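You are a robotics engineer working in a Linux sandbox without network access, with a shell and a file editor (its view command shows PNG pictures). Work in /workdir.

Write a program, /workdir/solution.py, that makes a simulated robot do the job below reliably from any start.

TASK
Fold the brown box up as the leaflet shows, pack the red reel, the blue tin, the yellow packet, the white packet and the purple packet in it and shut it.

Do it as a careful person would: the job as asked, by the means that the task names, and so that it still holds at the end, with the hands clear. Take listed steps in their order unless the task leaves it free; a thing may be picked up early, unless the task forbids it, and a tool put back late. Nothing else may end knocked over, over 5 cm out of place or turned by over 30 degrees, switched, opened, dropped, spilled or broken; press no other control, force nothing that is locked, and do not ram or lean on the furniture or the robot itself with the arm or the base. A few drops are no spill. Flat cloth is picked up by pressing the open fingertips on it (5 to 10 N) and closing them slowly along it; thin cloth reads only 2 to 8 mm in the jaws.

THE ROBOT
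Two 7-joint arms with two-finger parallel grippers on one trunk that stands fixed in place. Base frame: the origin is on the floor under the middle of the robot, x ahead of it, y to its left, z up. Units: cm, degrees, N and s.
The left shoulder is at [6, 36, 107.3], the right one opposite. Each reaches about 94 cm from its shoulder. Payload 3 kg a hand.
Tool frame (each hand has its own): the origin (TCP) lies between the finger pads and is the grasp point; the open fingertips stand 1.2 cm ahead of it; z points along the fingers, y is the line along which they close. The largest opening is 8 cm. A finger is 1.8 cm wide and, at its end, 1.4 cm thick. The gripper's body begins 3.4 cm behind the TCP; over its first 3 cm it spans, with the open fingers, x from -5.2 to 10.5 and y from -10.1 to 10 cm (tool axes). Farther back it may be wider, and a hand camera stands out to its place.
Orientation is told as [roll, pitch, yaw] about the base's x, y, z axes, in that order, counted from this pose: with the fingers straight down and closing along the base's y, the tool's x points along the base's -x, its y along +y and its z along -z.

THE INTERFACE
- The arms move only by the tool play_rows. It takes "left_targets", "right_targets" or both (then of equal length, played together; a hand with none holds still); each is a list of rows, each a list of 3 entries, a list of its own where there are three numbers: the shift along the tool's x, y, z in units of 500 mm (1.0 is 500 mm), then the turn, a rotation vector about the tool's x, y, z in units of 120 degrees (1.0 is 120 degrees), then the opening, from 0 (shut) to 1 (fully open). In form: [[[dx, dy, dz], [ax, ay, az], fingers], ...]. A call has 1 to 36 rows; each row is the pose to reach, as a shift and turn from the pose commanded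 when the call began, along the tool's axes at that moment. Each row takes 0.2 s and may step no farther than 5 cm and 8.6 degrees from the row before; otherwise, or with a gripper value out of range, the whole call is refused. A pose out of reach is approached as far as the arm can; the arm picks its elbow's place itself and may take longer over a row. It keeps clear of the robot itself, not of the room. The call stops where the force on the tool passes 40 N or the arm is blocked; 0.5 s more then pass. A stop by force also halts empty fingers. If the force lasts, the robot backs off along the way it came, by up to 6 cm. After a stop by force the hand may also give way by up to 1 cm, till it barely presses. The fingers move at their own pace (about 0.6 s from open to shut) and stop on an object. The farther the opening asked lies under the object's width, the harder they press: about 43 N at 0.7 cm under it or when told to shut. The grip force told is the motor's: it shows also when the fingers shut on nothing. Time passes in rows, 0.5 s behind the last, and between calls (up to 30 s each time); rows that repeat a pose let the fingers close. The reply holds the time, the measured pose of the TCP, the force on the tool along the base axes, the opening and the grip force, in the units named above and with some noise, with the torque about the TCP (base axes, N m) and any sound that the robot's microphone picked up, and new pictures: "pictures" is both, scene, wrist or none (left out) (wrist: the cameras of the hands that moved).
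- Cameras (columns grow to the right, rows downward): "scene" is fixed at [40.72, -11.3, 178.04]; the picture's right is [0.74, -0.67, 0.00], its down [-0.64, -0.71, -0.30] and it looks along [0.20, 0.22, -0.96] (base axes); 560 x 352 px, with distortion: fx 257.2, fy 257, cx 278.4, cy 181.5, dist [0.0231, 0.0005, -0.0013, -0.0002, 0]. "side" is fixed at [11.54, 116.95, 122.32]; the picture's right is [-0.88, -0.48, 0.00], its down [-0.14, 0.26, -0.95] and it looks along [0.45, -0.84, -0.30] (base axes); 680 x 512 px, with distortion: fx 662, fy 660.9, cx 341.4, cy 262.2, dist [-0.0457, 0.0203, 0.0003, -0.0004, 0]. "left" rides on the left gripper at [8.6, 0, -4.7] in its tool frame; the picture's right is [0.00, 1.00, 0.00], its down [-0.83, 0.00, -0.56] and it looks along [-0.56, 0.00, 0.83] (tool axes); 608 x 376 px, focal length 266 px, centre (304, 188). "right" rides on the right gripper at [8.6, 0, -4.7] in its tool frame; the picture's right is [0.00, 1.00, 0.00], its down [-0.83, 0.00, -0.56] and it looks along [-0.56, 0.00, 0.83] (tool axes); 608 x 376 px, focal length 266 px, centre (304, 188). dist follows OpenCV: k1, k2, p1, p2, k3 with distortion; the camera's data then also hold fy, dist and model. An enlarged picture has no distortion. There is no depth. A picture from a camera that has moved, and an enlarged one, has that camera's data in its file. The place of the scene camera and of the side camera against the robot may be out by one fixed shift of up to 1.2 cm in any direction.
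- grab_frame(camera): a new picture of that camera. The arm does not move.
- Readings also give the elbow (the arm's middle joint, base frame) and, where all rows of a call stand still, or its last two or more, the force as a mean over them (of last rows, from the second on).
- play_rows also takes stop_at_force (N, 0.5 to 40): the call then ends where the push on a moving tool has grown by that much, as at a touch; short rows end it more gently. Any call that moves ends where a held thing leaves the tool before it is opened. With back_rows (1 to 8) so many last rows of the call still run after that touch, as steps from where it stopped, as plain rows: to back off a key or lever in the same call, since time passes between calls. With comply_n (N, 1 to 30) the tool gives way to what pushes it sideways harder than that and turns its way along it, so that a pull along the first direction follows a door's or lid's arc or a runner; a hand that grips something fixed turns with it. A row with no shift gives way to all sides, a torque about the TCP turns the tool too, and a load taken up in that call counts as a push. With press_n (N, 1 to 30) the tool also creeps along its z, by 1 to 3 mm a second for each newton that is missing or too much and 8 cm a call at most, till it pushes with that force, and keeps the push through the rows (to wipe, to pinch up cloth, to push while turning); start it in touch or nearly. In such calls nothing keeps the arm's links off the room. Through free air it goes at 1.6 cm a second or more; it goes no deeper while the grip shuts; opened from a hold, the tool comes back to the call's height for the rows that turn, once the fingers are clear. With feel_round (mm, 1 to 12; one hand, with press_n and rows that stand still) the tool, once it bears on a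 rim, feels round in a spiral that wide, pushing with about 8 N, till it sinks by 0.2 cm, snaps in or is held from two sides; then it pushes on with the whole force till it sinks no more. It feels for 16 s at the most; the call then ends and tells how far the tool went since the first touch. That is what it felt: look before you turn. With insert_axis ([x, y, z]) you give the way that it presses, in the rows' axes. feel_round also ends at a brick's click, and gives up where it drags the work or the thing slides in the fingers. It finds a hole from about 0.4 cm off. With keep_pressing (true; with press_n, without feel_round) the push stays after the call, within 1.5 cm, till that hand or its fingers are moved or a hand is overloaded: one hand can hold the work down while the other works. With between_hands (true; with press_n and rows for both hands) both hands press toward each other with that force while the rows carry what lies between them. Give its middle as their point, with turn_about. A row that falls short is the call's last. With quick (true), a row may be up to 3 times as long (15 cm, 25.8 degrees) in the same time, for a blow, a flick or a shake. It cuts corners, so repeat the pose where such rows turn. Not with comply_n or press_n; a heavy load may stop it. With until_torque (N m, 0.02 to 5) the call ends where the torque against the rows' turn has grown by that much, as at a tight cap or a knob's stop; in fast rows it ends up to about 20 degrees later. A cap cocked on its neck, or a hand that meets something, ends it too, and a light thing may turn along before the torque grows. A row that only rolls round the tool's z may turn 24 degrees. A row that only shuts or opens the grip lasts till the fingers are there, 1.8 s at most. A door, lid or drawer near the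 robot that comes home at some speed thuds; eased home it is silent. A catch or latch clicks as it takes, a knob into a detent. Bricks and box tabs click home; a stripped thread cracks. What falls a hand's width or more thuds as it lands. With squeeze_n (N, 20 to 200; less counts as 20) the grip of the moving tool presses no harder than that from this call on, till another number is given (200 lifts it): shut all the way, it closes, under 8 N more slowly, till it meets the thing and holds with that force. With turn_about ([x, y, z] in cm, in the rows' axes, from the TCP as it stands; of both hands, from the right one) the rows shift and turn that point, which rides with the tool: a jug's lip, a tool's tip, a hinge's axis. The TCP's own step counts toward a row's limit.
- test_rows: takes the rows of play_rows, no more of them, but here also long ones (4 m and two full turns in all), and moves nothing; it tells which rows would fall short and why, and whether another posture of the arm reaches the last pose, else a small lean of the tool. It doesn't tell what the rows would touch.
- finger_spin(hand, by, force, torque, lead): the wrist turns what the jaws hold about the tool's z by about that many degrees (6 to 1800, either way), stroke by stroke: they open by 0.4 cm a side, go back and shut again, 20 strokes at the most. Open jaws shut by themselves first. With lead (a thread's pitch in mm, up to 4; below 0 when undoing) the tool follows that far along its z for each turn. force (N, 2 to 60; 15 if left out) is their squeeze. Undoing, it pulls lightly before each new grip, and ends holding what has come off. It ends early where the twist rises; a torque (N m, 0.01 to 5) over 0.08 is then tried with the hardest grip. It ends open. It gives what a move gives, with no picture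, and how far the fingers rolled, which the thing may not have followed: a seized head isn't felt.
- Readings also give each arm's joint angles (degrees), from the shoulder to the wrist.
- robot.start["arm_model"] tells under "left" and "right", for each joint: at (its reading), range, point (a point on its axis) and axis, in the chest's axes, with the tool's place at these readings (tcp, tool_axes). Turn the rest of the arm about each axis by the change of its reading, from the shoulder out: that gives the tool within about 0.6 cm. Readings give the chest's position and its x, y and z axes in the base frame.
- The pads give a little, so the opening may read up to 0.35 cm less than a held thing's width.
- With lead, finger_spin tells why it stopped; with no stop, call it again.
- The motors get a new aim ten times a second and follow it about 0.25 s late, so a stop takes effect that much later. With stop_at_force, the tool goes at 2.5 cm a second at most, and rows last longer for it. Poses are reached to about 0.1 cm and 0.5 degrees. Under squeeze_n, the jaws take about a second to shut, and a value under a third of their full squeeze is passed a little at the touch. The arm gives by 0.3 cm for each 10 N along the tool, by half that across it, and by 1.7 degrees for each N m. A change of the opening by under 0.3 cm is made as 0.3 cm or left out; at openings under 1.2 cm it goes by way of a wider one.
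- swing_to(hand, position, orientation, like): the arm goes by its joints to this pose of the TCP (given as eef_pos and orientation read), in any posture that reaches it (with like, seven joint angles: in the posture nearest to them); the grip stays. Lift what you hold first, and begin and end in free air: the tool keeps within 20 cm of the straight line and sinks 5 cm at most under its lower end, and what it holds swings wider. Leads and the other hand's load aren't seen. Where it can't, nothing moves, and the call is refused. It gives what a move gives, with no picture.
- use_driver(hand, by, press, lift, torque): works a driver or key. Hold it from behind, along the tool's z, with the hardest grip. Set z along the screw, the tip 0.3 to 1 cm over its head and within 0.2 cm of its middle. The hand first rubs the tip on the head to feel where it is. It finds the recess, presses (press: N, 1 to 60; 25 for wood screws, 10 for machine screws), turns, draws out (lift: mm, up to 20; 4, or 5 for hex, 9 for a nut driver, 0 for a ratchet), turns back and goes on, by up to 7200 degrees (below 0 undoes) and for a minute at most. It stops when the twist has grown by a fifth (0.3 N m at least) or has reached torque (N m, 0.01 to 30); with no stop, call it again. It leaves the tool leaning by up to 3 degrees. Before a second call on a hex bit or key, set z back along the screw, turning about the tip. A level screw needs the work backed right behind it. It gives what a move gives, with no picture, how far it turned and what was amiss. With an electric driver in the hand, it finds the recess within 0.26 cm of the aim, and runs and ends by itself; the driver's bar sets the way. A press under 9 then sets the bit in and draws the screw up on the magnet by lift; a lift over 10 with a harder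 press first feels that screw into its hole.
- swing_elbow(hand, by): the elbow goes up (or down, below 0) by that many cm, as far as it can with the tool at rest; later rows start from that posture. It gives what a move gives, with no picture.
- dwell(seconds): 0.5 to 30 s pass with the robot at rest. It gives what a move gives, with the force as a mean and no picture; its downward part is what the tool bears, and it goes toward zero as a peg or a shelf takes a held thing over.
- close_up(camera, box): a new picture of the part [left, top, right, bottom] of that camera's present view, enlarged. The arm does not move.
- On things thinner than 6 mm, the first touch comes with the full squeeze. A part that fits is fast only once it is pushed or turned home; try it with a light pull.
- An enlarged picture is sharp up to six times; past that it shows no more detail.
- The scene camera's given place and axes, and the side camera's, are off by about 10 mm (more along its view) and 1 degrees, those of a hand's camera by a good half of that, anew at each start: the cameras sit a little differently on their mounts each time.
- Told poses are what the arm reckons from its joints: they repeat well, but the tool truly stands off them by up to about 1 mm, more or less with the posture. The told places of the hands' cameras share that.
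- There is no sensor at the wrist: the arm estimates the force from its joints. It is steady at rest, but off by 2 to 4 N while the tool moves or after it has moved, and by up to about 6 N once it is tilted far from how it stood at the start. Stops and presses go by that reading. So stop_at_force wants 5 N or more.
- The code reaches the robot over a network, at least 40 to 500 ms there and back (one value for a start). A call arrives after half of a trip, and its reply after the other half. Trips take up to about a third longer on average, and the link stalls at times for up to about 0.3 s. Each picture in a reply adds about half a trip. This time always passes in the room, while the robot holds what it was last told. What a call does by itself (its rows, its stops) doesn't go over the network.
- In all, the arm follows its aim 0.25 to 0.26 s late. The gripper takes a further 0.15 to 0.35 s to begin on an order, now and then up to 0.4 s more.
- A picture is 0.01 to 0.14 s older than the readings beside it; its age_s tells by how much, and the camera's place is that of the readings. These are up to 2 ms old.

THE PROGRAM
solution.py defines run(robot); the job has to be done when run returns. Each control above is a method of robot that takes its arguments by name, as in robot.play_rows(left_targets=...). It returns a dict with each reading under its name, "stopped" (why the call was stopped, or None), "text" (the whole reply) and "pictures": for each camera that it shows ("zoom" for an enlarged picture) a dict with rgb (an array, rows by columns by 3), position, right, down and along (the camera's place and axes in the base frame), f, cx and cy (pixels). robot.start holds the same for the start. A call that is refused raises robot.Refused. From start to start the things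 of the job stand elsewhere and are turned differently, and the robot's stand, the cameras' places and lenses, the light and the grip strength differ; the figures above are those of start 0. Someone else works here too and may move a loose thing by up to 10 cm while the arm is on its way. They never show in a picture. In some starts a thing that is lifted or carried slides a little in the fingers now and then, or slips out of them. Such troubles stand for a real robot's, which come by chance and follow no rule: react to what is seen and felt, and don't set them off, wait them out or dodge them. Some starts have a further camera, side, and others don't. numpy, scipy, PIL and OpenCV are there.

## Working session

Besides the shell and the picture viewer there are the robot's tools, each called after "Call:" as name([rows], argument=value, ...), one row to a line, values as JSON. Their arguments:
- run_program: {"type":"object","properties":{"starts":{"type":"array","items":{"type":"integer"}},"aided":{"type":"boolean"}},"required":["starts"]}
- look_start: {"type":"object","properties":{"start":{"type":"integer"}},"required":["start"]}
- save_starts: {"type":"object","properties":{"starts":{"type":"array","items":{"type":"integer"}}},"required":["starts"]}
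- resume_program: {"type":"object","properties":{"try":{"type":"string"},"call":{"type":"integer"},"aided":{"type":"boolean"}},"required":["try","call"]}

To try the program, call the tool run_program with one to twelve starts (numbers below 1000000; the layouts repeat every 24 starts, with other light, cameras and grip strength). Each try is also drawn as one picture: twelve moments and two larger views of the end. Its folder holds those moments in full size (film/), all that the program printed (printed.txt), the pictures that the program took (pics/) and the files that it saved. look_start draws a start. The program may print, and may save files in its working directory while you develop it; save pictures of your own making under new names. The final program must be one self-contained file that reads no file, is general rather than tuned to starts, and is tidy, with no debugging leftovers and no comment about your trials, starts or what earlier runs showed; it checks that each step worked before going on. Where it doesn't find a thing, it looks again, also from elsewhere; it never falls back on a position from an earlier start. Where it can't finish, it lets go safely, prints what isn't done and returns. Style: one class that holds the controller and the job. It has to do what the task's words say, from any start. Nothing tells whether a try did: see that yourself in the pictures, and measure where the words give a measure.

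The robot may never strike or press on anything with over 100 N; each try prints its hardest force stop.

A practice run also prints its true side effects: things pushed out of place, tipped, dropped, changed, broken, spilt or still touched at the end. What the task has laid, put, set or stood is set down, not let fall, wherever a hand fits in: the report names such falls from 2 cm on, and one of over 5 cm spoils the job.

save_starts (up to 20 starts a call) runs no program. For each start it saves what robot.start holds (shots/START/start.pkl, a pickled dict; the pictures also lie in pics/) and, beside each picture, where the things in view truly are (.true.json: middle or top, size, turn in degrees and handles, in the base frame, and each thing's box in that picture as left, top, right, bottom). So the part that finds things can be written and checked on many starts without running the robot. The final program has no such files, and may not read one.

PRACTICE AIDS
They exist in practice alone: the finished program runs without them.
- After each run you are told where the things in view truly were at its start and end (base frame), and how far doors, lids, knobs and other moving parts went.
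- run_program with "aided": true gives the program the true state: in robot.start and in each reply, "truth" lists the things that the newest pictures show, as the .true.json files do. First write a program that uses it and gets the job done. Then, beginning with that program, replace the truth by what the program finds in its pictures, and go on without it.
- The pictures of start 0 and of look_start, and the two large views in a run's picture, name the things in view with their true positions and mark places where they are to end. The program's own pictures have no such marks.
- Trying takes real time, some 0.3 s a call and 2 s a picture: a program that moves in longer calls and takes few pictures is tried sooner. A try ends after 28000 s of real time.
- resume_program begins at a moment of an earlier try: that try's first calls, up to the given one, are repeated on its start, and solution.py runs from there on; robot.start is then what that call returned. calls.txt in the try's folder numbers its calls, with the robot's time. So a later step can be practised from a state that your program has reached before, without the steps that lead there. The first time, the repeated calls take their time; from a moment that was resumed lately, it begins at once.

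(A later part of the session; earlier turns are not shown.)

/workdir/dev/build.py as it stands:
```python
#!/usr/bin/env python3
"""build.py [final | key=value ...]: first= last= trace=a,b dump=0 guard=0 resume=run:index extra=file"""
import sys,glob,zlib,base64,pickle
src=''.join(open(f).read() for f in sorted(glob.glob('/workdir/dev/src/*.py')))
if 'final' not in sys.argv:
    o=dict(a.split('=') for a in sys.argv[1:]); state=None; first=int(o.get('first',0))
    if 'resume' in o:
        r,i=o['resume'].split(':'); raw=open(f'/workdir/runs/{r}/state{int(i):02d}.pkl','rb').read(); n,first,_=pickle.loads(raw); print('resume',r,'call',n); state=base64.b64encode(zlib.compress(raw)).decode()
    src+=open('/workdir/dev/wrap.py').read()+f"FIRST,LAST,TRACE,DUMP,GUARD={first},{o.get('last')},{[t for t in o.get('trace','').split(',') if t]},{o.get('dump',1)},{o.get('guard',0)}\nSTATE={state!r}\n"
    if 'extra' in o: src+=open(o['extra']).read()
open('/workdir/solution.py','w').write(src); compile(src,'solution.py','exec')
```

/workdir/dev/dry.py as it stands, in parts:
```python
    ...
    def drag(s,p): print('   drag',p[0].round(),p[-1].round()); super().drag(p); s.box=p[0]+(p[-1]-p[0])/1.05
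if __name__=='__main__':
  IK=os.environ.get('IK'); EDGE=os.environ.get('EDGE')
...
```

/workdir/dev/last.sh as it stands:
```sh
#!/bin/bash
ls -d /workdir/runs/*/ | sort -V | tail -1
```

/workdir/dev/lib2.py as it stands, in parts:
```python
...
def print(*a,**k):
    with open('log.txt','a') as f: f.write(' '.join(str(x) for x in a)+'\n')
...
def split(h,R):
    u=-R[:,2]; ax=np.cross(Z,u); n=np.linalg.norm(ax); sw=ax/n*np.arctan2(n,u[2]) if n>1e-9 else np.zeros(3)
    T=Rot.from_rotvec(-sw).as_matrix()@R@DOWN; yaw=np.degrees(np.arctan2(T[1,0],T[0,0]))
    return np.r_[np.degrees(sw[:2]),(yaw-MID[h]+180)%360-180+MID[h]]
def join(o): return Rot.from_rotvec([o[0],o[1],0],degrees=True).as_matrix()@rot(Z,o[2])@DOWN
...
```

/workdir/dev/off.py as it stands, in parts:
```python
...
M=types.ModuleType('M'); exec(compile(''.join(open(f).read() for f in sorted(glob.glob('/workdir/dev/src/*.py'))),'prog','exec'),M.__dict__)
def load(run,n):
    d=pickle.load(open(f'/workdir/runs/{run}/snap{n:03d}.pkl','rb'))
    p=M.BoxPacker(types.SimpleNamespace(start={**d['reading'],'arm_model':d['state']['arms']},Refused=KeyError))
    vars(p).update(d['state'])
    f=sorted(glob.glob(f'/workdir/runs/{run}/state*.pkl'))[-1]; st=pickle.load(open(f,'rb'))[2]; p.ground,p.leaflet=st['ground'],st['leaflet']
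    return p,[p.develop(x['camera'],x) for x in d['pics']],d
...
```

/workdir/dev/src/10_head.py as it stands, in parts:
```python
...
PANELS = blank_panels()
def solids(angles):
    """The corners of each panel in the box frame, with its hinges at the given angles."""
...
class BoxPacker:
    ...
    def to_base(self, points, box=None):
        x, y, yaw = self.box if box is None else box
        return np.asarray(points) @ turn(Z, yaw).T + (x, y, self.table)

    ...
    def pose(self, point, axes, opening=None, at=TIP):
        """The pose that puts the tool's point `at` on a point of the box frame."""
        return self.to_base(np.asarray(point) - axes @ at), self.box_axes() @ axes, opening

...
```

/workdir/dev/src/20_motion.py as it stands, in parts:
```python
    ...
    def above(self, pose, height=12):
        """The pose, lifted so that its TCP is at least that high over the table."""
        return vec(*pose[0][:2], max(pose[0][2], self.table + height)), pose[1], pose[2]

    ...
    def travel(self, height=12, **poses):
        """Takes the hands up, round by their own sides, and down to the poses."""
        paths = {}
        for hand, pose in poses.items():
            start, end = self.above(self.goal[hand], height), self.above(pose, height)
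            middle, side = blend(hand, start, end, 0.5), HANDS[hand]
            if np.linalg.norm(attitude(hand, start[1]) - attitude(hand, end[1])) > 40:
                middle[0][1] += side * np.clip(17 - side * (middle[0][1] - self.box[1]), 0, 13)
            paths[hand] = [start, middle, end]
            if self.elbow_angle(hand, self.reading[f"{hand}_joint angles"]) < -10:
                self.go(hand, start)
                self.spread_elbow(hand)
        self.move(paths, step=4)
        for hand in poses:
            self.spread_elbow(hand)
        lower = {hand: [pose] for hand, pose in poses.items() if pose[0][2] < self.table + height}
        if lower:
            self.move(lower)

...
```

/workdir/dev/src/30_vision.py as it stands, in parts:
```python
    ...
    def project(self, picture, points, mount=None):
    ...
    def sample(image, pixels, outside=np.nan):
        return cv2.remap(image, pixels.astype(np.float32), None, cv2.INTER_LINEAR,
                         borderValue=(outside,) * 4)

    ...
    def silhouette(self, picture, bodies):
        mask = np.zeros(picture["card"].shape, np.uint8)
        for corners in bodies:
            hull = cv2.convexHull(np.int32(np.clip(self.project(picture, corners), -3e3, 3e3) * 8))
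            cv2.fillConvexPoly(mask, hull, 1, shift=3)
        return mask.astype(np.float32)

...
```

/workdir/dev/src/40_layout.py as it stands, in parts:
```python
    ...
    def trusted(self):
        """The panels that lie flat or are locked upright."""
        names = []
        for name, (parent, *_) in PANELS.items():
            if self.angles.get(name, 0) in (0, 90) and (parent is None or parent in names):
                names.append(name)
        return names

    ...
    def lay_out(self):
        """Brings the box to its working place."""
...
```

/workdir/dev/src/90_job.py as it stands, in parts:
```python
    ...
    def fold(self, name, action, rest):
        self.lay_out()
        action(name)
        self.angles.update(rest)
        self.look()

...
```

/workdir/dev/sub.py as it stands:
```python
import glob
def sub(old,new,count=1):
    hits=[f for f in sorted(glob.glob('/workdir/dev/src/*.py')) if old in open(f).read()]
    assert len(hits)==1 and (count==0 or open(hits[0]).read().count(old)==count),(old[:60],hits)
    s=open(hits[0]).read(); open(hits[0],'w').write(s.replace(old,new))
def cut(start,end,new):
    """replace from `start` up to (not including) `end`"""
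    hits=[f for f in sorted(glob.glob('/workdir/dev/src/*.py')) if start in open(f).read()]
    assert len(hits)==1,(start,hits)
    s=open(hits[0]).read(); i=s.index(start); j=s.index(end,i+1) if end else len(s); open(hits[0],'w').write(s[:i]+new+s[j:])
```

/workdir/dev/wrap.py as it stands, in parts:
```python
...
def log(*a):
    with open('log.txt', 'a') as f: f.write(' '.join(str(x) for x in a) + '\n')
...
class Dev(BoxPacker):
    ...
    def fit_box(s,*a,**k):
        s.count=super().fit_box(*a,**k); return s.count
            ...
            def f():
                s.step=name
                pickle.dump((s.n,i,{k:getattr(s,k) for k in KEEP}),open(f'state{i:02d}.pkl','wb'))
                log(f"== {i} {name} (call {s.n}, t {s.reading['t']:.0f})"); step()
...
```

```bash
cd /workdir && cat $(dev/last.sh)/log.txt | cut -c1-200
```

```text
== 14 fold the back (call 367, t 790)
  #384 t839 look [ 56.08   1.96 179.54] n203 [56.0, 1.9, 74.1] 180.0 0 BaWa=44 FrWa=90 InWa=92 lFrEa=90 lLiWi=96 lSi=90 Li=22 LiFl=79 rBaEa=93 rFrEa=90 rLiWi=95 rSi=89 WaTo=88
== 15 pack the yellow packet (call 384, t 839)
   #388 home_in yellow packet True [64.   35.05 70.  ] [64.1, 34.8, 74.9] -116.0 0
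  #402 t887 look [ 56.1    1.98 179.57] n200 [56.0, 1.9, 74.1] 180.0 0 lBaEa=95 rBaEa=92
   #404 pack yellow packet True [50.9  4.1 90. ] [50.9, 4.7, 75.2] -92.0 0
== 16 pack the purple packet (call 404, t 887)
   #408 home_in purple packet True [ 65.52 -40.58  84.  ] [65.4, -40.6, 74.9] -97.0 0
  #423 t944 look [ 55.93   0.45 179.35] n182 [55.9, 0.4, 74.1] 179.0 0 BaWa=31 Li=15 LiFl=64
   #425 pack purple packet True [61.32  2.74 90.  ] [61.2, 3.3, 75.2] -90.0 0
== 17 pack the white packet (call 425, t 944)
   #429 home_in white packet True [ 80.47 -44.53 108.  ] [80.4, -44.6, 74.8] -72.0 0
  #444 t1002 look [ 55.73  -1.38 179.22] n182 [55.6, -1.5, 74.1] 179.0 0 BaWa=30
   #446 pack white packet True [55.95  0.05 90.  ] [55.8, 0.5, 75.1] 89.0 0
== 18 pack the red reel (call 446, t 1002)
   #450 home_in red reel True [77.05 34.75  0.  ] [76.9, 34.7, 74.9] -82.0 0
  #464 t1055 look [ 55.78  -1.33 177.69] n180 [55.7, -1.4, 74.1] 178.0 0 BaWa=41 Li=22 LiFl=80
   #466 pack red reel True [59.98 -5.93  0.  ] [59.8, -5.7, 75.2] -124.0 0
== 19 pack the blue tin (call 466, t 1055)
   #470 home_in blue tin True [79.28 44.88  0.  ] [79.2, 44.7, 74.9] 74.0 0
   #477 ! pack/put: stopped in row 9 (left hand): the force on the tool changed by as much as was asked; the commanded pose now lies on the row's line, as far along as the tool got
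  #484 t1109 look [ 55.78  -1.34 177.74] n191 [55.7, -1.4, 74.1] 178.0 0 
   #486 pack blue tin True [51.42 -5.66  0.  ] [51.5, -5.5, 75.2] 32.0 0
== 20 shut the box (call 486, t 1109)
   #490 home_in red reel False [59.98 -5.93  0.  ] [64.8, 19.2, 75.2] -118.0 0
   search red reel
   found [64.75 19.25  0.  ] [64.8, 19.2, 75.2]
   #501 home_in red reel True [65.15 19.25  0.  ] [64.8, 19.2, 75.2] -118.0 0
   #507 slide red reel True [66.22 26.98  0.  ] [65.8, 27.0, 75.2] -117.0 0
   #512 home_in blue tin False [51.42 -5.66  0.  ] [57.3, 25.5, 75.2] 38.0 0
   search blue tin
   found [57.25 25.25  0.  ] [57.3, 25.5, 75.2]
   #523 home_in blue tin True [57.75 25.55  0.  ] [57.3, 25.5, 75.2] 38.0 0
   #526 ! lay_out/stow/slide: stopped in row 22 (left hand): the force on the tool changed by as much as was asked; the commanded pose now lies on the row's line, as far along as the tool got
   #528 slide blue tin True [58.85 29.58  0.  ] [58.5, 29.5, 75.2] 39.0 0
   #532 home_in blue tin True [58.85 29.58  0.  ] [58.5, 29.5, 75.2] 39.0 0
   #537 slide blue tin True [59.45 35.32  0.  ] [59.2, 35.3, 75.2] 39.0 0
   #541 home_in blue tin True [59.55 35.32  0.  ] [59.2, 35.3, 75.2] 39.0 0
   #544 ! lay_out/stow/slide: stopped in row 16 (left hand): the force on the tool changed by as much as was asked; the commanded pose now lies on the row's line, as far along as the tool got
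   #546 slide blue tin True [59.18 37.45  0.  ] [58.9, 37.4, 75.2] 37.0 0
  #546 WITHDRAW the blue tin can't be slid out of the way ['work', 'f', 'fold', 'fold', 'lay_out', 'stow']
  #547 t1252  [61.9, 39.2, 74.1] -180.0 0 BaWa=22 InWa=94 Li=17 rBaEa=91 rLiWi=90 WaTo=86
END call 551 t 1259
```

```bash
cd /workdir; ls runs/063_start9/film; sed -n 405,425p runs/063_start9/calls.txt | tr '\n' ';'; ls runs/063_start9/pics | head -80 | tr '\n' ' '
```

```text
00_614s.png
01_681s.png
02_759s.png
03_840s.png
04_887s.png
05_940s.png
06_998s.png
07_1005s.png
08_1057s.png
09_1111s.png
10_1195s.png
11_1259s.png
405 895.1 s play_rows;406 901.6 s swing_to;407 904.6 s play_rows;408 904.9 s grab_frame;409 907.5 s play_rows;410 909.2 s play_rows;411 912.9 s play_rows;412 914.4 s play_rows;413 922.4 s play_rows;414 925.4 s play_rows;415 927.2 s play_rows;416 929.9 s play_rows;417 932.0 s play_rows;418 934.6 s play_rows;419 939.8 s play_rows;420 944.4 s swing_to;421 944.7 s grab_frame;422 945.2 s grab_frame;423 945.7 s grab_frame;424 946.2 s grab_frame;425 946.8 s grab_frame;418_right.json 418_right.png 434_scene.json 434_scene.png 435_left.json 435_left.png 436_right.json 436_right.png 440_left.json 440_left.png 453_scene.json 453_scene.png 454_left.json 454_left.png 455_right.json 455_right.png 456_left.json 456_left.png 457_scene.json 457_scene.png 461_right.json 461_right.png 475_scene.json 475_scene.png 476_left.json 476_left.png 477_right.json 477_right.png 478_left.json 478_left.png 479_scene.json 479_scene.png 483_right.json 483_right.png 497_scene.json 497_scene.png 498_left.json 498_left.png 499_right.json 499_right.png 500_left.json 500_left.png 501_scene.json 501_scene.png 505_left.json 505_left.png 517_scene.json 517_scene.png 518_left.json 518_left.png 519_right.json 519_right.png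 520_left.json 520_left.png 521_scene.json 521_scene.png 525_left.json 525_left.png 537_scene.json 537_scene.png 538_left.json 538_left.png 539_right.json 539_right.png 540_left.json 540_left.png 541_scene.json 541_scene.png 545_right.json 545_right.png 549_scene.json 549_scene.png 550_left.json 550_left.png 551_right.json 551_right.png 556_left.json 556_left.png 562_left.json 562_left.png 
```

View /workdir/runs/063_start9/film.png

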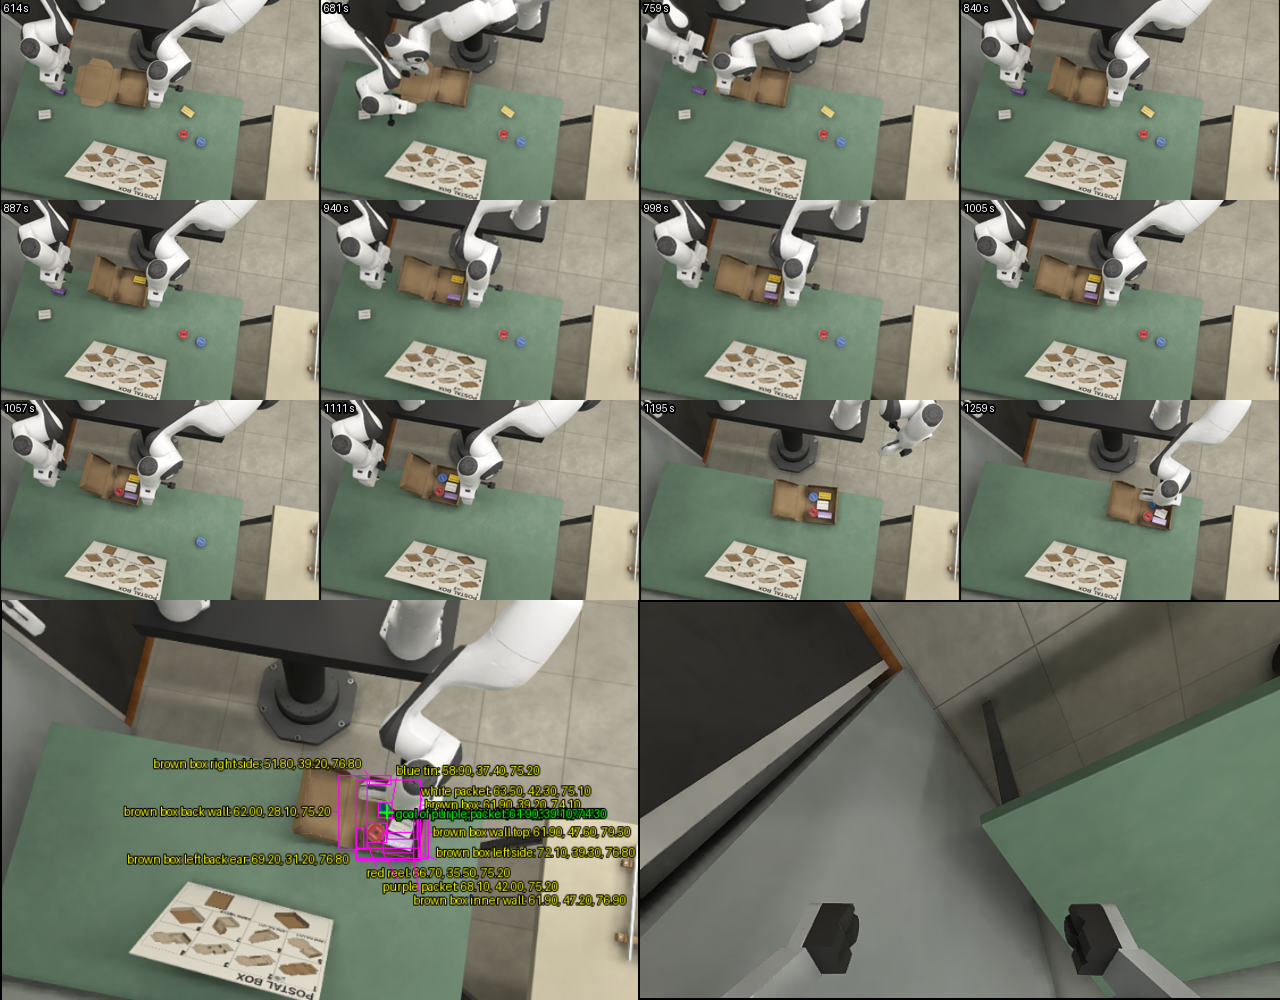

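```bash
cd /workdir && python3 - <<'E'
import sys; sys.path.insert(0,'/workdir/dev')
from sub import *
sub('''            start, end = self.above(self.goal[hand], height), self.above(pose, height)
''','''            far = np.linalg.norm((pose[0] - self.goal[hand][0])[:2]) > 8
            clear = max(height, 26 * (far and self.angles.get("back", 0) % 90 > 0))
            start, end = self.above(self.goal[hand], clear), self.above(pose, clear)
''')
sub('''        lower = {hand: [pose] for hand, pose in poses.items() if pose[0][2] < self.table + height}
''','''        lower = {hand: [pose] for hand, pose in poses.items()
                 if pose[0][2] < self.goal[hand][0][2] - 0.1}
''')
sub('''        self.lay_out()
        action(name)
''','''        if name != "lid":
            self.lay_out()
        action(name)
''')
E
python3 dev/build.py resume=063_start9:20 trace=shut,push_on guard=1
```

```text
resume 063_start9 call 486
```

Call:
resume_program(try="063_start9", call=486, aided=true)

```text
start 9: the program ran to its end; ended at 1134 s after 11 calls; force stops 1, the hardest at 45 N; side effects: none; picture: runs/064_start9/film.png
truly, at the start (base frame, cm): brown box middle [66.5, 3.1, 74.1], turned 153.0 degrees; red reel middle [76.9, 34.7, 74.9], turned -82.0 degrees; brown box inside top [66.4, 2.9, 74.3], turned 153.0 degrees; blue tin middle [93.0, 42.9, 74.9], turned 72.0 degrees; yellow packet middle [64.1, 34.8, 74.9], turned -116.0 degrees; white packet middle [90.7, -40.4, 74.8], turned -73.0 degrees; purple packet middle [64.8, -38.2, 74.9], turned -97.0 degrees; brown box left lid wing middle [66.8, -22.3, 74.1], turned to 0.0 degrees (shut 90.0, open 0.0); brown box lid middle [56.5, -16.6, 74.1], turned to -0.0 degrees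 (shut 90.0, open 0.0); brown box lid flap middle [51.8, -25.9, 74.1], turned to 0.0 degrees (shut 90.0, open 0.0); brown box left back ear middle [72.8, -12.7, 74.1], turned to 0.0 degrees (shut 90.0, open 0.0); brown box back wall middle [61.3, -7.0, 74.1], turned to -0.0 degrees (shut 90.0, open 0.0); brown box right lid wing middle [45.8, -11.6, 74.1], turned to 0.0 degrees (shut 90.0, open 0.0); brown box right back ear middle [50.0, -1.1, 74.1], turned to 0.0 degrees (shut 90.0, open 0.0); brown box left side middle [77.9, -2.7, 74.1], turned to 0.0 degrees (shut 90.0, open 0.0); brown box right side middle [55.0, 8.9, 74.1], turned to 0.0 degrees (shut 90.0, open 0.0)
truly, at the end (base frame, cm): brown box middle [56.0, 0.7, 74.1], turned 180.0 degrees; red reel middle [60.1, -4.2, 76.2], turned -124.0 degrees; brown box inside top [56.0, 0.5, 74.3], turned 180.0 degrees; blue tin middle [79.2, 44.7, 74.9], turned 74.0 degrees; yellow packet middle [51.0, 3.8, 75.2], turned -95.0 degrees; white packet middle [55.8, 1.1, 75.1], turned 89.0 degrees; purple packet middle [61.1, 1.9, 75.2], turned -92.0 degrees; brown box wall top middle [56.1, 9.0, 79.5], turned to 87.3 degrees (shut 90.0, open 0.0); brown box lid middle [56.0, -20.6, 78.2], turned to 20.0 degrees (shut 90.0, open 0.0); brown box lid flap middle [55.9, -27.4, 83.9], turned to 79.3 degrees (shut 90.0, open 0.0); brown box front wall middle [56.1, 9.3, 76.8], turned to 89.5 degrees (shut 90.0, open 0.0); brown box inner wall middle [56.1, 8.6, 76.9], turned to 91.9 degrees (shut 90.0, open 0.0); brown box right lid wing middle [46.4, -20.0, 80.2], turned to 94.7 degrees (shut 90.0, open 0.0); brown box left lid wing middle [65.4, -20.1, 80.2], turned to 96.1 degrees (shut 90.0, open 0.0); brown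 box left front ear middle [63.3, 9.0, 76.8], turned to 89.6 degrees (shut 90.0, open 0.0); brown box right front ear middle [48.8, 9.0, 76.8], turned to 89.6 degrees (shut 90.0, open 0.0)
truly, parts that move: brown box left lid wing turns from 90 (shut) to 0 (open) degrees: 0 at the start, 0 to 96.2 on the way, 96.1 at the end; brown box lid turns from 90 (shut) to 0 (open) degrees: -0 at the start, -0.7 to 46.8 on the way, 20 at the end; brown box lid flap turns from 90 (shut) to 0 (open) degrees: 0 at the start, 0 to 115 on the way, 79.3 at the end; brown box left back ear turns from 90 (shut) to 0 (open) degrees: 0 at the start, 0 to 94.8 on the way, 94.5 at the end; brown box back wall turns from 90 (shut) to 0 (open) degrees: -0 at the start, -0 to 90.6 on the way, 5.1 at the end; brown box right lid wing turns from 90 (shut) to 0 (open) degrees: 0 at the start, 0 to 95 on the way, 94.7 at the end; brown box right back ear turns from 90 (shut) to 0 (open) degrees: 0 at the start, 0 to 93.3 on the way, 91.6 at the end; brown box left side turns from 90 (shut) to 0 (open) degrees: 0 at the start, 0 to 90 on the way, 90 at the end
Stopped: a hand was stopped. Not done: shut the box, push the box onto the table
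```

```bash
cd /workdir && cat $(dev/last.sh)/log.txt | cut -c1-200
```

```text
== 20 shut the box (call 486, t 1114)
  #490 t1122 l[-0.1 -9.7  4.9] F[  0. -10.  12.] w5.0 [55.7, -1.2, 74.1] 180.0 0 FrWa=90 InWa=92 lFrEa=90 lLiWi=96 lSi=90 Li=17 LiFl=79 rFrEa=90 rLiWi=95 rSi=89 WaTo=88
   #491 ! shut: stopped in row 8 (right hand): the force on the tool passed its limit at 45 N (the readings are from after the stop); the commanded pose is now the measured one
  #492 t1125 r[-0.5 16.   6.7] F[-1.  6.  1.] w6.0 [56.1, 0.0, 74.1] 180.0 0 Li=31 LiFl=88
  #492 WITHDRAW a hand was stopped ['f', 'fold', 'fold', 'shut', 'go', 'move']
  #493 t1125  [56.1, 0.0, 74.1] 180.0 0 
END call 497 t 1134
```

```bash
cd /workdir; python3 dev/build.py resume=062_start9:14 trace=shut,push_on guard=1
```

```text
resume 062_start9 call 367
```

Call:
resume_program(try="062_start9", call=367, aided=true)

```text
start 9: the program ran to its end; ended at 1265 s after 196 calls; force stops 0; side effects: none; picture: runs/065_start9/film.png
truly, at the start (base frame, cm): brown box middle [66.5, 3.1, 74.1], turned 153.0 degrees; red reel middle [76.9, 34.7, 74.9], turned -82.0 degrees; brown box inside top [66.4, 2.9, 74.3], turned 153.0 degrees; blue tin middle [93.0, 42.9, 74.9], turned 72.0 degrees; yellow packet middle [64.1, 34.8, 74.9], turned -116.0 degrees; white packet middle [90.7, -40.4, 74.8], turned -73.0 degrees; purple packet middle [64.8, -38.2, 74.9], turned -97.0 degrees; brown box left lid wing middle [66.8, -22.3, 74.1], turned to 0.0 degrees (shut 90.0, open 0.0); brown box lid middle [56.5, -16.6, 74.1], turned to -0.0 degrees (shut 90.0, open 0.0); brown box lid flap middle [51.8, -25.9, 74.1], turned to 0.0 degrees (shut 90.0, open 0.0); brown box left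 back ear middle [72.8, -12.7, 74.1], turned to 0.0 degrees (shut 90.0, open 0.0); brown box back wall middle [61.3, -7.0, 74.1], turned to -0.0 degrees (shut 90.0, open 0.0); brown box right lid wing middle [45.8, -11.6, 74.1], turned to 0.0 degrees (shut 90.0, open 0.0); brown box right back ear middle [50.0, -1.1, 74.1], turned to 0.0 degrees (shut 90.0, open 0.0); brown box left side middle [77.9, -2.7, 74.1], turned to 0.0 degrees (shut 90.0, open 0.0); brown box right side middle [55.0, 8.9, 74.1], turned to 0.0 degrees (shut 90.0, open 0.0)
truly, at the end (base frame, cm): brown box middle [63.2, 3.6, 74.1], turned 177.0 degrees; red reel middle [67.2, -0.7, 75.2], turned -125.0 degrees; blue tin middle [58.8, -0.3, 75.2], turned 31.0 degrees; yellow packet middle [58.2, 6.7, 75.2], turned -97.0 degrees; white packet middle [63.5, 5.4, 75.1], turned 87.0 degrees; purple packet middle [68.8, 6.2, 75.2], turned -92.0 degrees; brown box wall top middle [63.6, 12.0, 79.5], turned to 87.9 degrees (shut 90.0, open 0.0); brown box lid flap middle [63.6, 11.1, 77.8], turned to 88.8 degrees (shut 90.0, open 0.0); brown box front wall middle [63.6, 12.3, 76.8], turned to 89.5 degrees (shut 90.0, open 0.0); brown box lid middle [63.2, 2.9, 79.7], turned to 90.6 degrees (shut 90.0, open 0.0); brown box left lid wing middle [72.7, 2.8, 77.7], turned to 96.1 degrees (shut 90.0, open 0.0); brown box right lid wing middle [53.7, 3.8, 77.7], turned to 94.9 degrees (shut 90.0, open 0.0); brown box left side middle [73.4, 3.1, 76.8], turned to 89.9 degrees (shut 90.0, open 0.0); brown box right side middle [53.1, 4.1, 76.8], turned to 90.2 degrees (shut 90.0, open 0.0); brown box back wall middle [62.8, -5.1, 76.8], turned to 87.5 degrees (shut 90.0, open 0.0); brown box left back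 ear middle [70.0, -5.1, 76.8], turned to 89.7 degrees (shut 90.0, open 0.0)
truly, parts that move: brown box left lid wing turns from 90 (shut) to 0 (open) degrees: 0 at the start, 0 to 96.2 on the way, 96.1 at the end; brown box lid turns from 90 (shut) to 0 (open) degrees: -0 at the start, -0.7 to 91.8 on the way, 90.6 at the end; brown box lid flap turns from 90 (shut) to 0 (open) degrees: 0 at the start, 0 to 104.4 on the way, 88.8 at the end; brown box left back ear turns from 90 (shut) to 0 (open) degrees: 0 at the start, 0 to 94.8 on the way, 89.7 at the end; brown box back wall turns from 90 (shut) to 0 (open) degrees: -0 at the start, -0 to 90.6 on the way, 87.5 at the end; brown box right lid wing turns from 90 (shut) to 0 (open) degrees: 0 at the start, 0 to 95 on the way, 94.9 at the end; brown box right back ear turns from 90 (shut) to 0 (open) degrees: 0 at the start, 0 to 93.9 on the way, 89.8 at the end; brown box left side turns from 90 (shut) to 0 (open) degrees: 0 at the start, 0 to 90 on the way, 89.9 at the end
The box is folded, packed and shut.
```

```bash
cd /workdir; cat $(dev/last.sh)/log.txt | cut -c1-200
```

```text
== 14 fold the back (call 367, t 790)
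  #386 t843 look [ 56.03   1.97 179.29] n198 [56.0, 1.9, 74.1] 179.0 0 BaWa=43 FrWa=90 InWa=91 lFrEa=90 lLiWi=96 lSi=90 Li=22 LiFl=79 rBaEa=92 rFrEa=90 rLiWi=95 rSi=89 WaTo=88
== 15 pack the yellow packet (call 386, t 843)
   #391 home_in yellow packet True [64.1  35.05 68.  ] [64.1, 34.8, 74.9] -116.0 0
  #406 t898 look [ 56.04   1.95 179.32] n201 [56.0, 1.9, 74.1] 179.0 0 lBaEa=95
   #408 pack yellow packet True [50.86  4.03 90.  ] [50.9, 4.7, 75.2] -95.0 0
== 16 pack the purple packet (call 408, t 898)
   #413 home_in purple packet True [ 65.62 -40.48  84.  ] [65.4, -40.6, 74.9] -97.0 0
  #429 t961 look [ 56.08   1.97 179.29] n206 [56.0, 1.9, 74.1] 179.0 0 
   #431 pack purple packet True [61.58  3.99 90.  ] [61.4, 4.6, 75.2] -90.0 0
== 17 pack the white packet (call 431, t 961)
   #436 home_in white packet True [ 80.47 -44.53 108.  ] [80.4, -44.6, 74.8] -72.0 0
   #441 ! pack/put: stopped in row 1 (right hand): the held thing left the tool; the commanded pose is now the measured one
  #441 WITHDRAW the thing slipped out of the fingers ['pack', 'put', 'go', 'move']
  #442 t992  [56.0, 1.9, 74.1] 179.0 0 
   search white packet
   found [ 80.5 -44.5 105. ] [80.4, -44.5, 74.8]
   #458 home_in white packet True [ 80.5 -44.5 108. ] [80.4, -44.5, 74.8] -72.0 0
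  #474 t1067 look [ 56.12   2.12 179.22] n201 [56.0, 2.0, 74.1] 179.0 0 
   #476 pack white packet True [56.3   3.47 90.  ] [56.2, 3.8, 75.1] 89.0 0
== 18 pack the red reel (call 476, t 1067)
   #481 home_in red reel True [77.05 34.75  0.  ] [76.9, 34.7, 74.9] -82.0 0
  #496 t1125 look [ 55.78   2.48 178.22] n191 [55.7, 2.4, 74.1] 178.0 0 
   #498 pack red reel True [59.86 -1.93  0.  ] [59.8, -1.8, 75.2] -124.0 0
== 19 pack the blue tin (call 498, t 1125)
   #503 home_in blue tin True [79.28 44.88  0.  ] [79.2, 44.7, 74.9] 74.0 0
  #518 t1183 look [ 55.79   2.46 178.25] n205 [55.7, 2.4, 74.1] 178.0 0 
   #520 pack blue tin True [51.35 -1.79  0.  ] [51.3, -1.6, 75.2] 32.0 0
== 20 shut the box (call 520, t 1183)
  #525 t1196 l[-0.  -9.5  4.2] F[ 0. -4. -1.] w5.1 [55.7, 2.4, 74.1] 178.0 0 
  #527 t1200 r[-0.   8.3  7.7] F[-0.  3. -1.] w6.1 [55.7, 2.4, 74.1] 178.0 0 BaWa=89 Li=28
  #529 t1202 r[-0.1  7.2  7.7] F[ 0.  5. -1.] w6.1 [55.7, 2.5, 74.1] 178.0 0 BaWa=91 Li=38
  #531 t1205 r[-0.   5.9  6.9] F[-1.  3.  1.] w6.1 [55.7, 2.4, 74.1] 178.0 0 Li=65 rBaEa=94
  #533 t1210 l[ 0.  -7.8  8.1] F[-2. -3.  0.] w5.1 [55.7, 2.4, 74.1] 178.0 0 LiFl=104 rBaEa=92
  #535 t1212 l[-0.  -8.2  6.7] F[-1. -4. -1.] w5.1 r[-0.   5.5  6.4] F[-0.  2.  1.] w6.1 [55.7, 2.5, 74.1] 178.0 0 Li=76
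  #537 t1215 l[ -0.  -11.7   8.5] F[-1.  2. -0.] w5.1 [55.7, 2.5, 74.1] 178.0 0 LiFl=97
  #539 t1219 r[-0.   3.6  5.4] F[2. 4. 4.] w6.1 [55.9, 3.9, 74.1] 177.0 0 Li=92 LiFl=88
  #541 t1225 l[-0.  -5.2  5.6] F[-1. -3.  0.] w5.1 [55.9, 4.0, 74.1] 177.0 0 
  #543 t1232  [55.9, 4.0, 74.1] 177.0 0 
  #545 t1235 l[ 0.  -5.3 13. ] F[-1. -4. -3.] w5.1 r[-0.   3.6 12.8] F[-0.  2. -2.] w6.1 [55.9, 4.0, 74.1] 177.0 0 BaWa=88 lBaEa=91 rBaEa=91
  #551 t1243 look [ 55.96   4.05 177.12] n405 [55.9, 4.0, 74.1] 177.0 0 
== 21 push the box onto the table (call 551, t 1243)
  #555 t1254 l[ 3.9 -0.   2.5] F[ 0. -2.  0.] w8.0 [63.2, 3.6, 74.1] 177.0 0 lBaEa=90 Li=91 rSi=90
  #557 t1256 l[5.9 0.  2.5] F[-1. -2.  0.] w8.0 [63.2, 3.6, 74.1] 177.0 0 
  #559 t1259 l[ 5.9  0.  10.7] F[-1. -1.  0.] w8.0 [63.2, 3.6, 74.1] 177.0 0 
  #563 t1263 look [ 63.31   3.68 177.09] n371 [63.2, 3.6, 74.1] 177.0 0 
END call 563 t 1263
```

View /workdir/runs/065_start9/film.png

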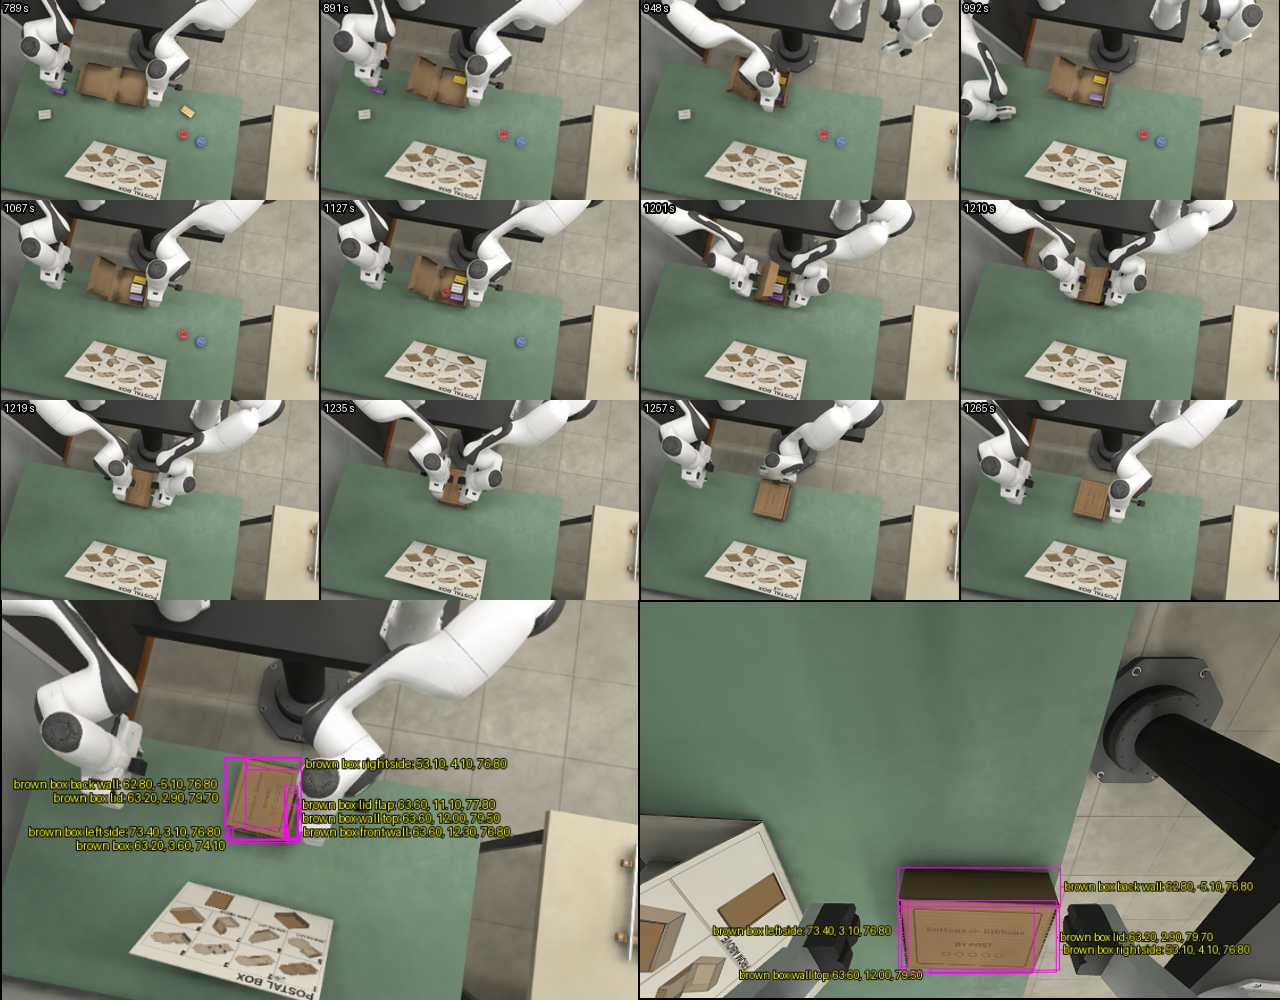

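```bash
cd /workdir; cat dev/off.py; python3 - <<'E'
import sys,glob,pickle; sys.path.insert(0,'/workdir/dev')
for r in ('054_start9','054_start18','061_start9','062_start9','065_start9'):
    print(r,[ (f[-7:-4],d['step'][-14:]) for f in sorted(glob.glob(f'runs/{r}/snap*.pkl')) for d in [pickle.load(open(f,'rb'))] if d['where'].endswith('look/snap')])
E
```

```text
"""offline helper: load(run, snapN) -> (module, BoxPacker with that state, developed pictures, dump)"""
import sys,glob,pickle,types,numpy as np
np.set_printoptions(suppress=True,linewidth=200,precision=2)
M=types.ModuleType('M'); exec(compile(''.join(open(f).read() for f in sorted(glob.glob('/workdir/dev/src/*.py'))),'prog','exec'),M.__dict__)
def load(run,n):
    d=pickle.load(open(f'/workdir/runs/{run}/snap{n:03d}.pkl','rb'))
    p=M.BoxPacker(types.SimpleNamespace(start={**d['reading'],'arm_model':d['state']['arms']},Refused=KeyError))
    vars(p).update(d['state'])
    f=sorted(glob.glob(f'/workdir/runs/{run}/state*.pkl'))[-1]; st=pickle.load(open(f,'rb'))[2]; p.ground,p.leaflet=st['ground'],st['leaflet']
    return p,[p.develop(x['camera'],x) for x in d['pics']],d
from scipy.optimize import least_squares
from scipy.spatial.transform import Rotation
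def ik(p,h,pose,elbow,seed=None):
    def m(q):
        t,R,_=p.linkage(h,q); return [*(t-pose[0]),*(Rotation.from_matrix(R@pose[1].T).as_rotvec(degrees=True)/2),(p.elbow_angle(h,q)-elbow)/10]
    k=M.HANDS[h]; r=least_squares(m,seed if seed is not None else [-40,40,70 if h=='left' else 70,120,-45,50,60]); return r.x,r.cost
054_start9 [('006', ' the blank out'), ('007', ' the blank out'), ('008', ' the blank out'), ('017', ' the blank out'), ('018', 'd the far side'), ('019', 'd the far side'), ('020', ' the near side'), ('021', ' the near side'), ('022', ' far front ear'), ('023', 'near front ear'), ('024', 'e far back ear'), ('025', ' near back ear'), ('026', 'fold the front')]
054_start18 [('006', ' the blank out'), ('007', ' the blank out'), ('014', ' the blank out'), ('015', 'd the far side'), ('016', 'd the far side'), ('017', ' the near side'), ('018', ' far front ear'), ('019', 'near front ear'), ('020', 'e far back ear')]
061_start9 [('001', 'fold the front')]
062_start9 [('001', 'd the far wing'), ('002', 'd the far wing'), ('003', 'd the far wing'), ('004', ' the near wing'), ('005', 'fold the flap'), ('006', 'fold the back')]
065_start9 [('001', 'fold the back'), ('003', ' yellow packet'), ('006', ' purple packet'), ('011', 'e white packet'), ('014', 'k the red reel'), ('017', 'k the blue tin'), ('019', 'shut the box'), ('020', 'onto the table')]
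```

```bash
cd /workdir && cat > dev/t_meas.py <<'E'
import sys,glob,pickle,time; sys.path.insert(0,'/workdir/dev')
from off import *
import cv2
from scipy import ndimage
def tname(n): return 'brown box '+{'front':'front wall','back':'back wall','flap':'lid flap','rim':'wall top','inner':'inner wall'}.get(n,n.replace('far','left').replace('near','right').replace('wing','lid wing'))
def family(name):
    out=[name]
    for n,(par,*_) in M.PANELS.items():
        if par in out: out.append(n)
    return out
def scores(p,name,pics,angles):
    S=[];E=[]
    pics=[q for q in pics if q['camera']!='scene']
    G=[]
    for q in pics:
        g=np.log(cv2.GaussianBlur(q['rgb'].astype(np.float32).mean(2),(0,0),1.2)+10)
        G.append(np.dstack(np.gradient(g)[::-1]).astype(np.float32))
    for a in angles:
        B=M.solids({**p.angles,name:a}); s=e=0;n=1e-9
        for q,g in zip(pics,G):
            s+=np.nansum(p.silhouette(q,[p.to_base(c) for c in B.values()])*(q['card']-.5))
            c=B[name]; k=len(c)//2; mid=(c[:k]+c[k:])/2; px=p.project(q,p.to_base(mid))
            _,hinge,out,outline=M.PANELS[name]; d=(np.array(outline)-hinge)@out[:2]
            for i in range(k):
                j=(i+1)%k
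                if max(d[i],d[j])<.5: continue
                L=np.linalg.norm(px[j]-px[i]); t=np.linspace(0,1,int(np.linalg.norm(mid[j]-mid[i])*3)+2)[:,None]; nrm=np.array([px[j,1]-px[i,1],px[i,0]-px[j,0]])/max(L,1e-6)
                P=(px[i]+t*(px[j]-px[i]))[:,None]+np.arange(-2,2.1,1)[:,None]*nrm
                v=np.abs(np.nan_to_num(p.sample(g,P))@nrm).max(1); e+=np.minimum(v,.03).sum()/.03; n+=len(t)
        S.append(s);E.append(e/n)
    return np.array(S),np.array(E)
if __name__=='__main__':
  A=np.arange(0,131,4)
  for r,ns in (('054_start9',(18,19,21,22,23,24,25)),('054_start18',(15,16,17,18,19,20)),('062_start9',(1,3,4,5,6)),('065_start9',(1,17,19,20))):
    for n in ns:
        p,pics,d=load(r,n); p.fit_box(pics,p.trusted()); out=[]
        for name in M.PANELS:
            t=d['T'].get(tname(name))
            if not t or name in('rim','inner','front') or (p.angles.get('front') and ('side' in name or 'ear' in name)): continue
            if 'ear' in name and p.angles.get(M.PANELS[name][0],0)<50: continue
            if not p.angles.get(name) and 'ear' not in name: continue
            S,E=scores(p,name,pics,A); C=(S-S.max())/400+E
            out.append(f"{''.join(w[:2].title() for w in name.split())} {t['now']:.0f}: {A[S.argmax()]}/{A[E.argmax()]}/{A[C.argmax()]}")
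        print(r[:3],n,' | '.join(out))
E
time python3 dev/t_meas.py
```

```text
054 18 FaSi 19: 16/20/16
054 19 FaSi 80: 80/108/80 | FaFrEa -1: 0/0/0 | FaBaEa -1: 0/0/0
054 21 NeFrEa -1: 0/0/0 | NeBaEa -1: 0/0/0 | FaSi 80: 80/108/80 | FaFrEa -1: 0/0/0 | FaBaEa -1: 0/0/0
054 22 NeFrEa -1: 0/0/0 | NeBaEa -1: 0/0/0 | FaSi 78: 80/80/80 | FaFrEa 86: 92/84/88 | FaBaEa -1: 0/0/0
054 23 NeFrEa 84: 88/88/88 | NeBaEa -1: 0/0/0 | FaSi 78: 80/80/80 | FaFrEa 86: 88/88/88 | FaBaEa -1: 0/0/0
054 24 NeFrEa 84: 84/88/88 | NeBaEa -1: 0/0/0 | FaSi 78: 80/80/80 | FaFrEa 86: 92/88/88 | FaBaEa 96: 100/96/96
054 25 NeFrEa 84: 88/84/88 | NeBaEa 95: 28/96/96 | FaSi 78: 80/80/80 | FaFrEa 86: 92/84/88 | FaBaEa 96: 80/96/96
054 15 FaSi 19: 16/20/16
054 16 FaSi 80: 80/108/80 | FaFrEa -1: 0/0/0 | FaBaEa -1: 0/0/0
054 17 NeFrEa -1: 0/0/0 | NeBaEa -1: 0/0/0 | FaSi 80: 80/108/80 | FaFrEa -1: 0/0/0 | FaBaEa -1: 0/0/0
054 18 NeFrEa -1: 0/0/0 | NeBaEa -1: 0/0/0 | FaSi 78: 80/80/80 | FaFrEa 84: 88/84/84 | FaBaEa -1: 0/0/0
054 19 NeFrEa 85: 88/84/88 | NeBaEa -1: 0/0/0 | FaSi 78: 80/80/80 | FaFrEa 84: 88/84/84 | FaBaEa -1: 0/0/0
054 20 NeFrEa 85: 88/88/88 | NeBaEa -1: 0/0/0 | FaSi 79: 80/80/80 | FaFrEa 84: 88/84/88 | FaBaEa 94: 108/92/92
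062 1 FaWi 24: 24/24/24
062 3 FaWi 96: 96/92/96
062 4 FaWi 96: 96/96/96
062 5 Fl 79: 84/68/84 | FaWi 96: 96/100/96
062 6 Ba 90: 44/44/44 | Li 20: 4/112/0 | Fl 79: 0/0/0 | FaWi 96: 124/100/104
065 1 Ba 43: 48/44/48 | Li 22: 28/116/20 | Fl 79: 92/128/124 | FaWi 96: 100/92/100
065 17 Ba 43: 48/44/48 | Li 22: 28/128/20 | Fl 80: 96/128/124 | FaWi 96: 100/92/100
065 19 Ba 88: 92/96/92 | Li 91: 92/88/92 | Fl 88: 72/128/128 | FaWi 96: 72/64/68
065 20 Ba 88: 88/84/88 | Li 91: 92/88/92 | Fl 89: 72/128/128 | FaWi 96: 72/64/68
real	0m10.862s
user	0m10.691s
sys	0m0.256s
```

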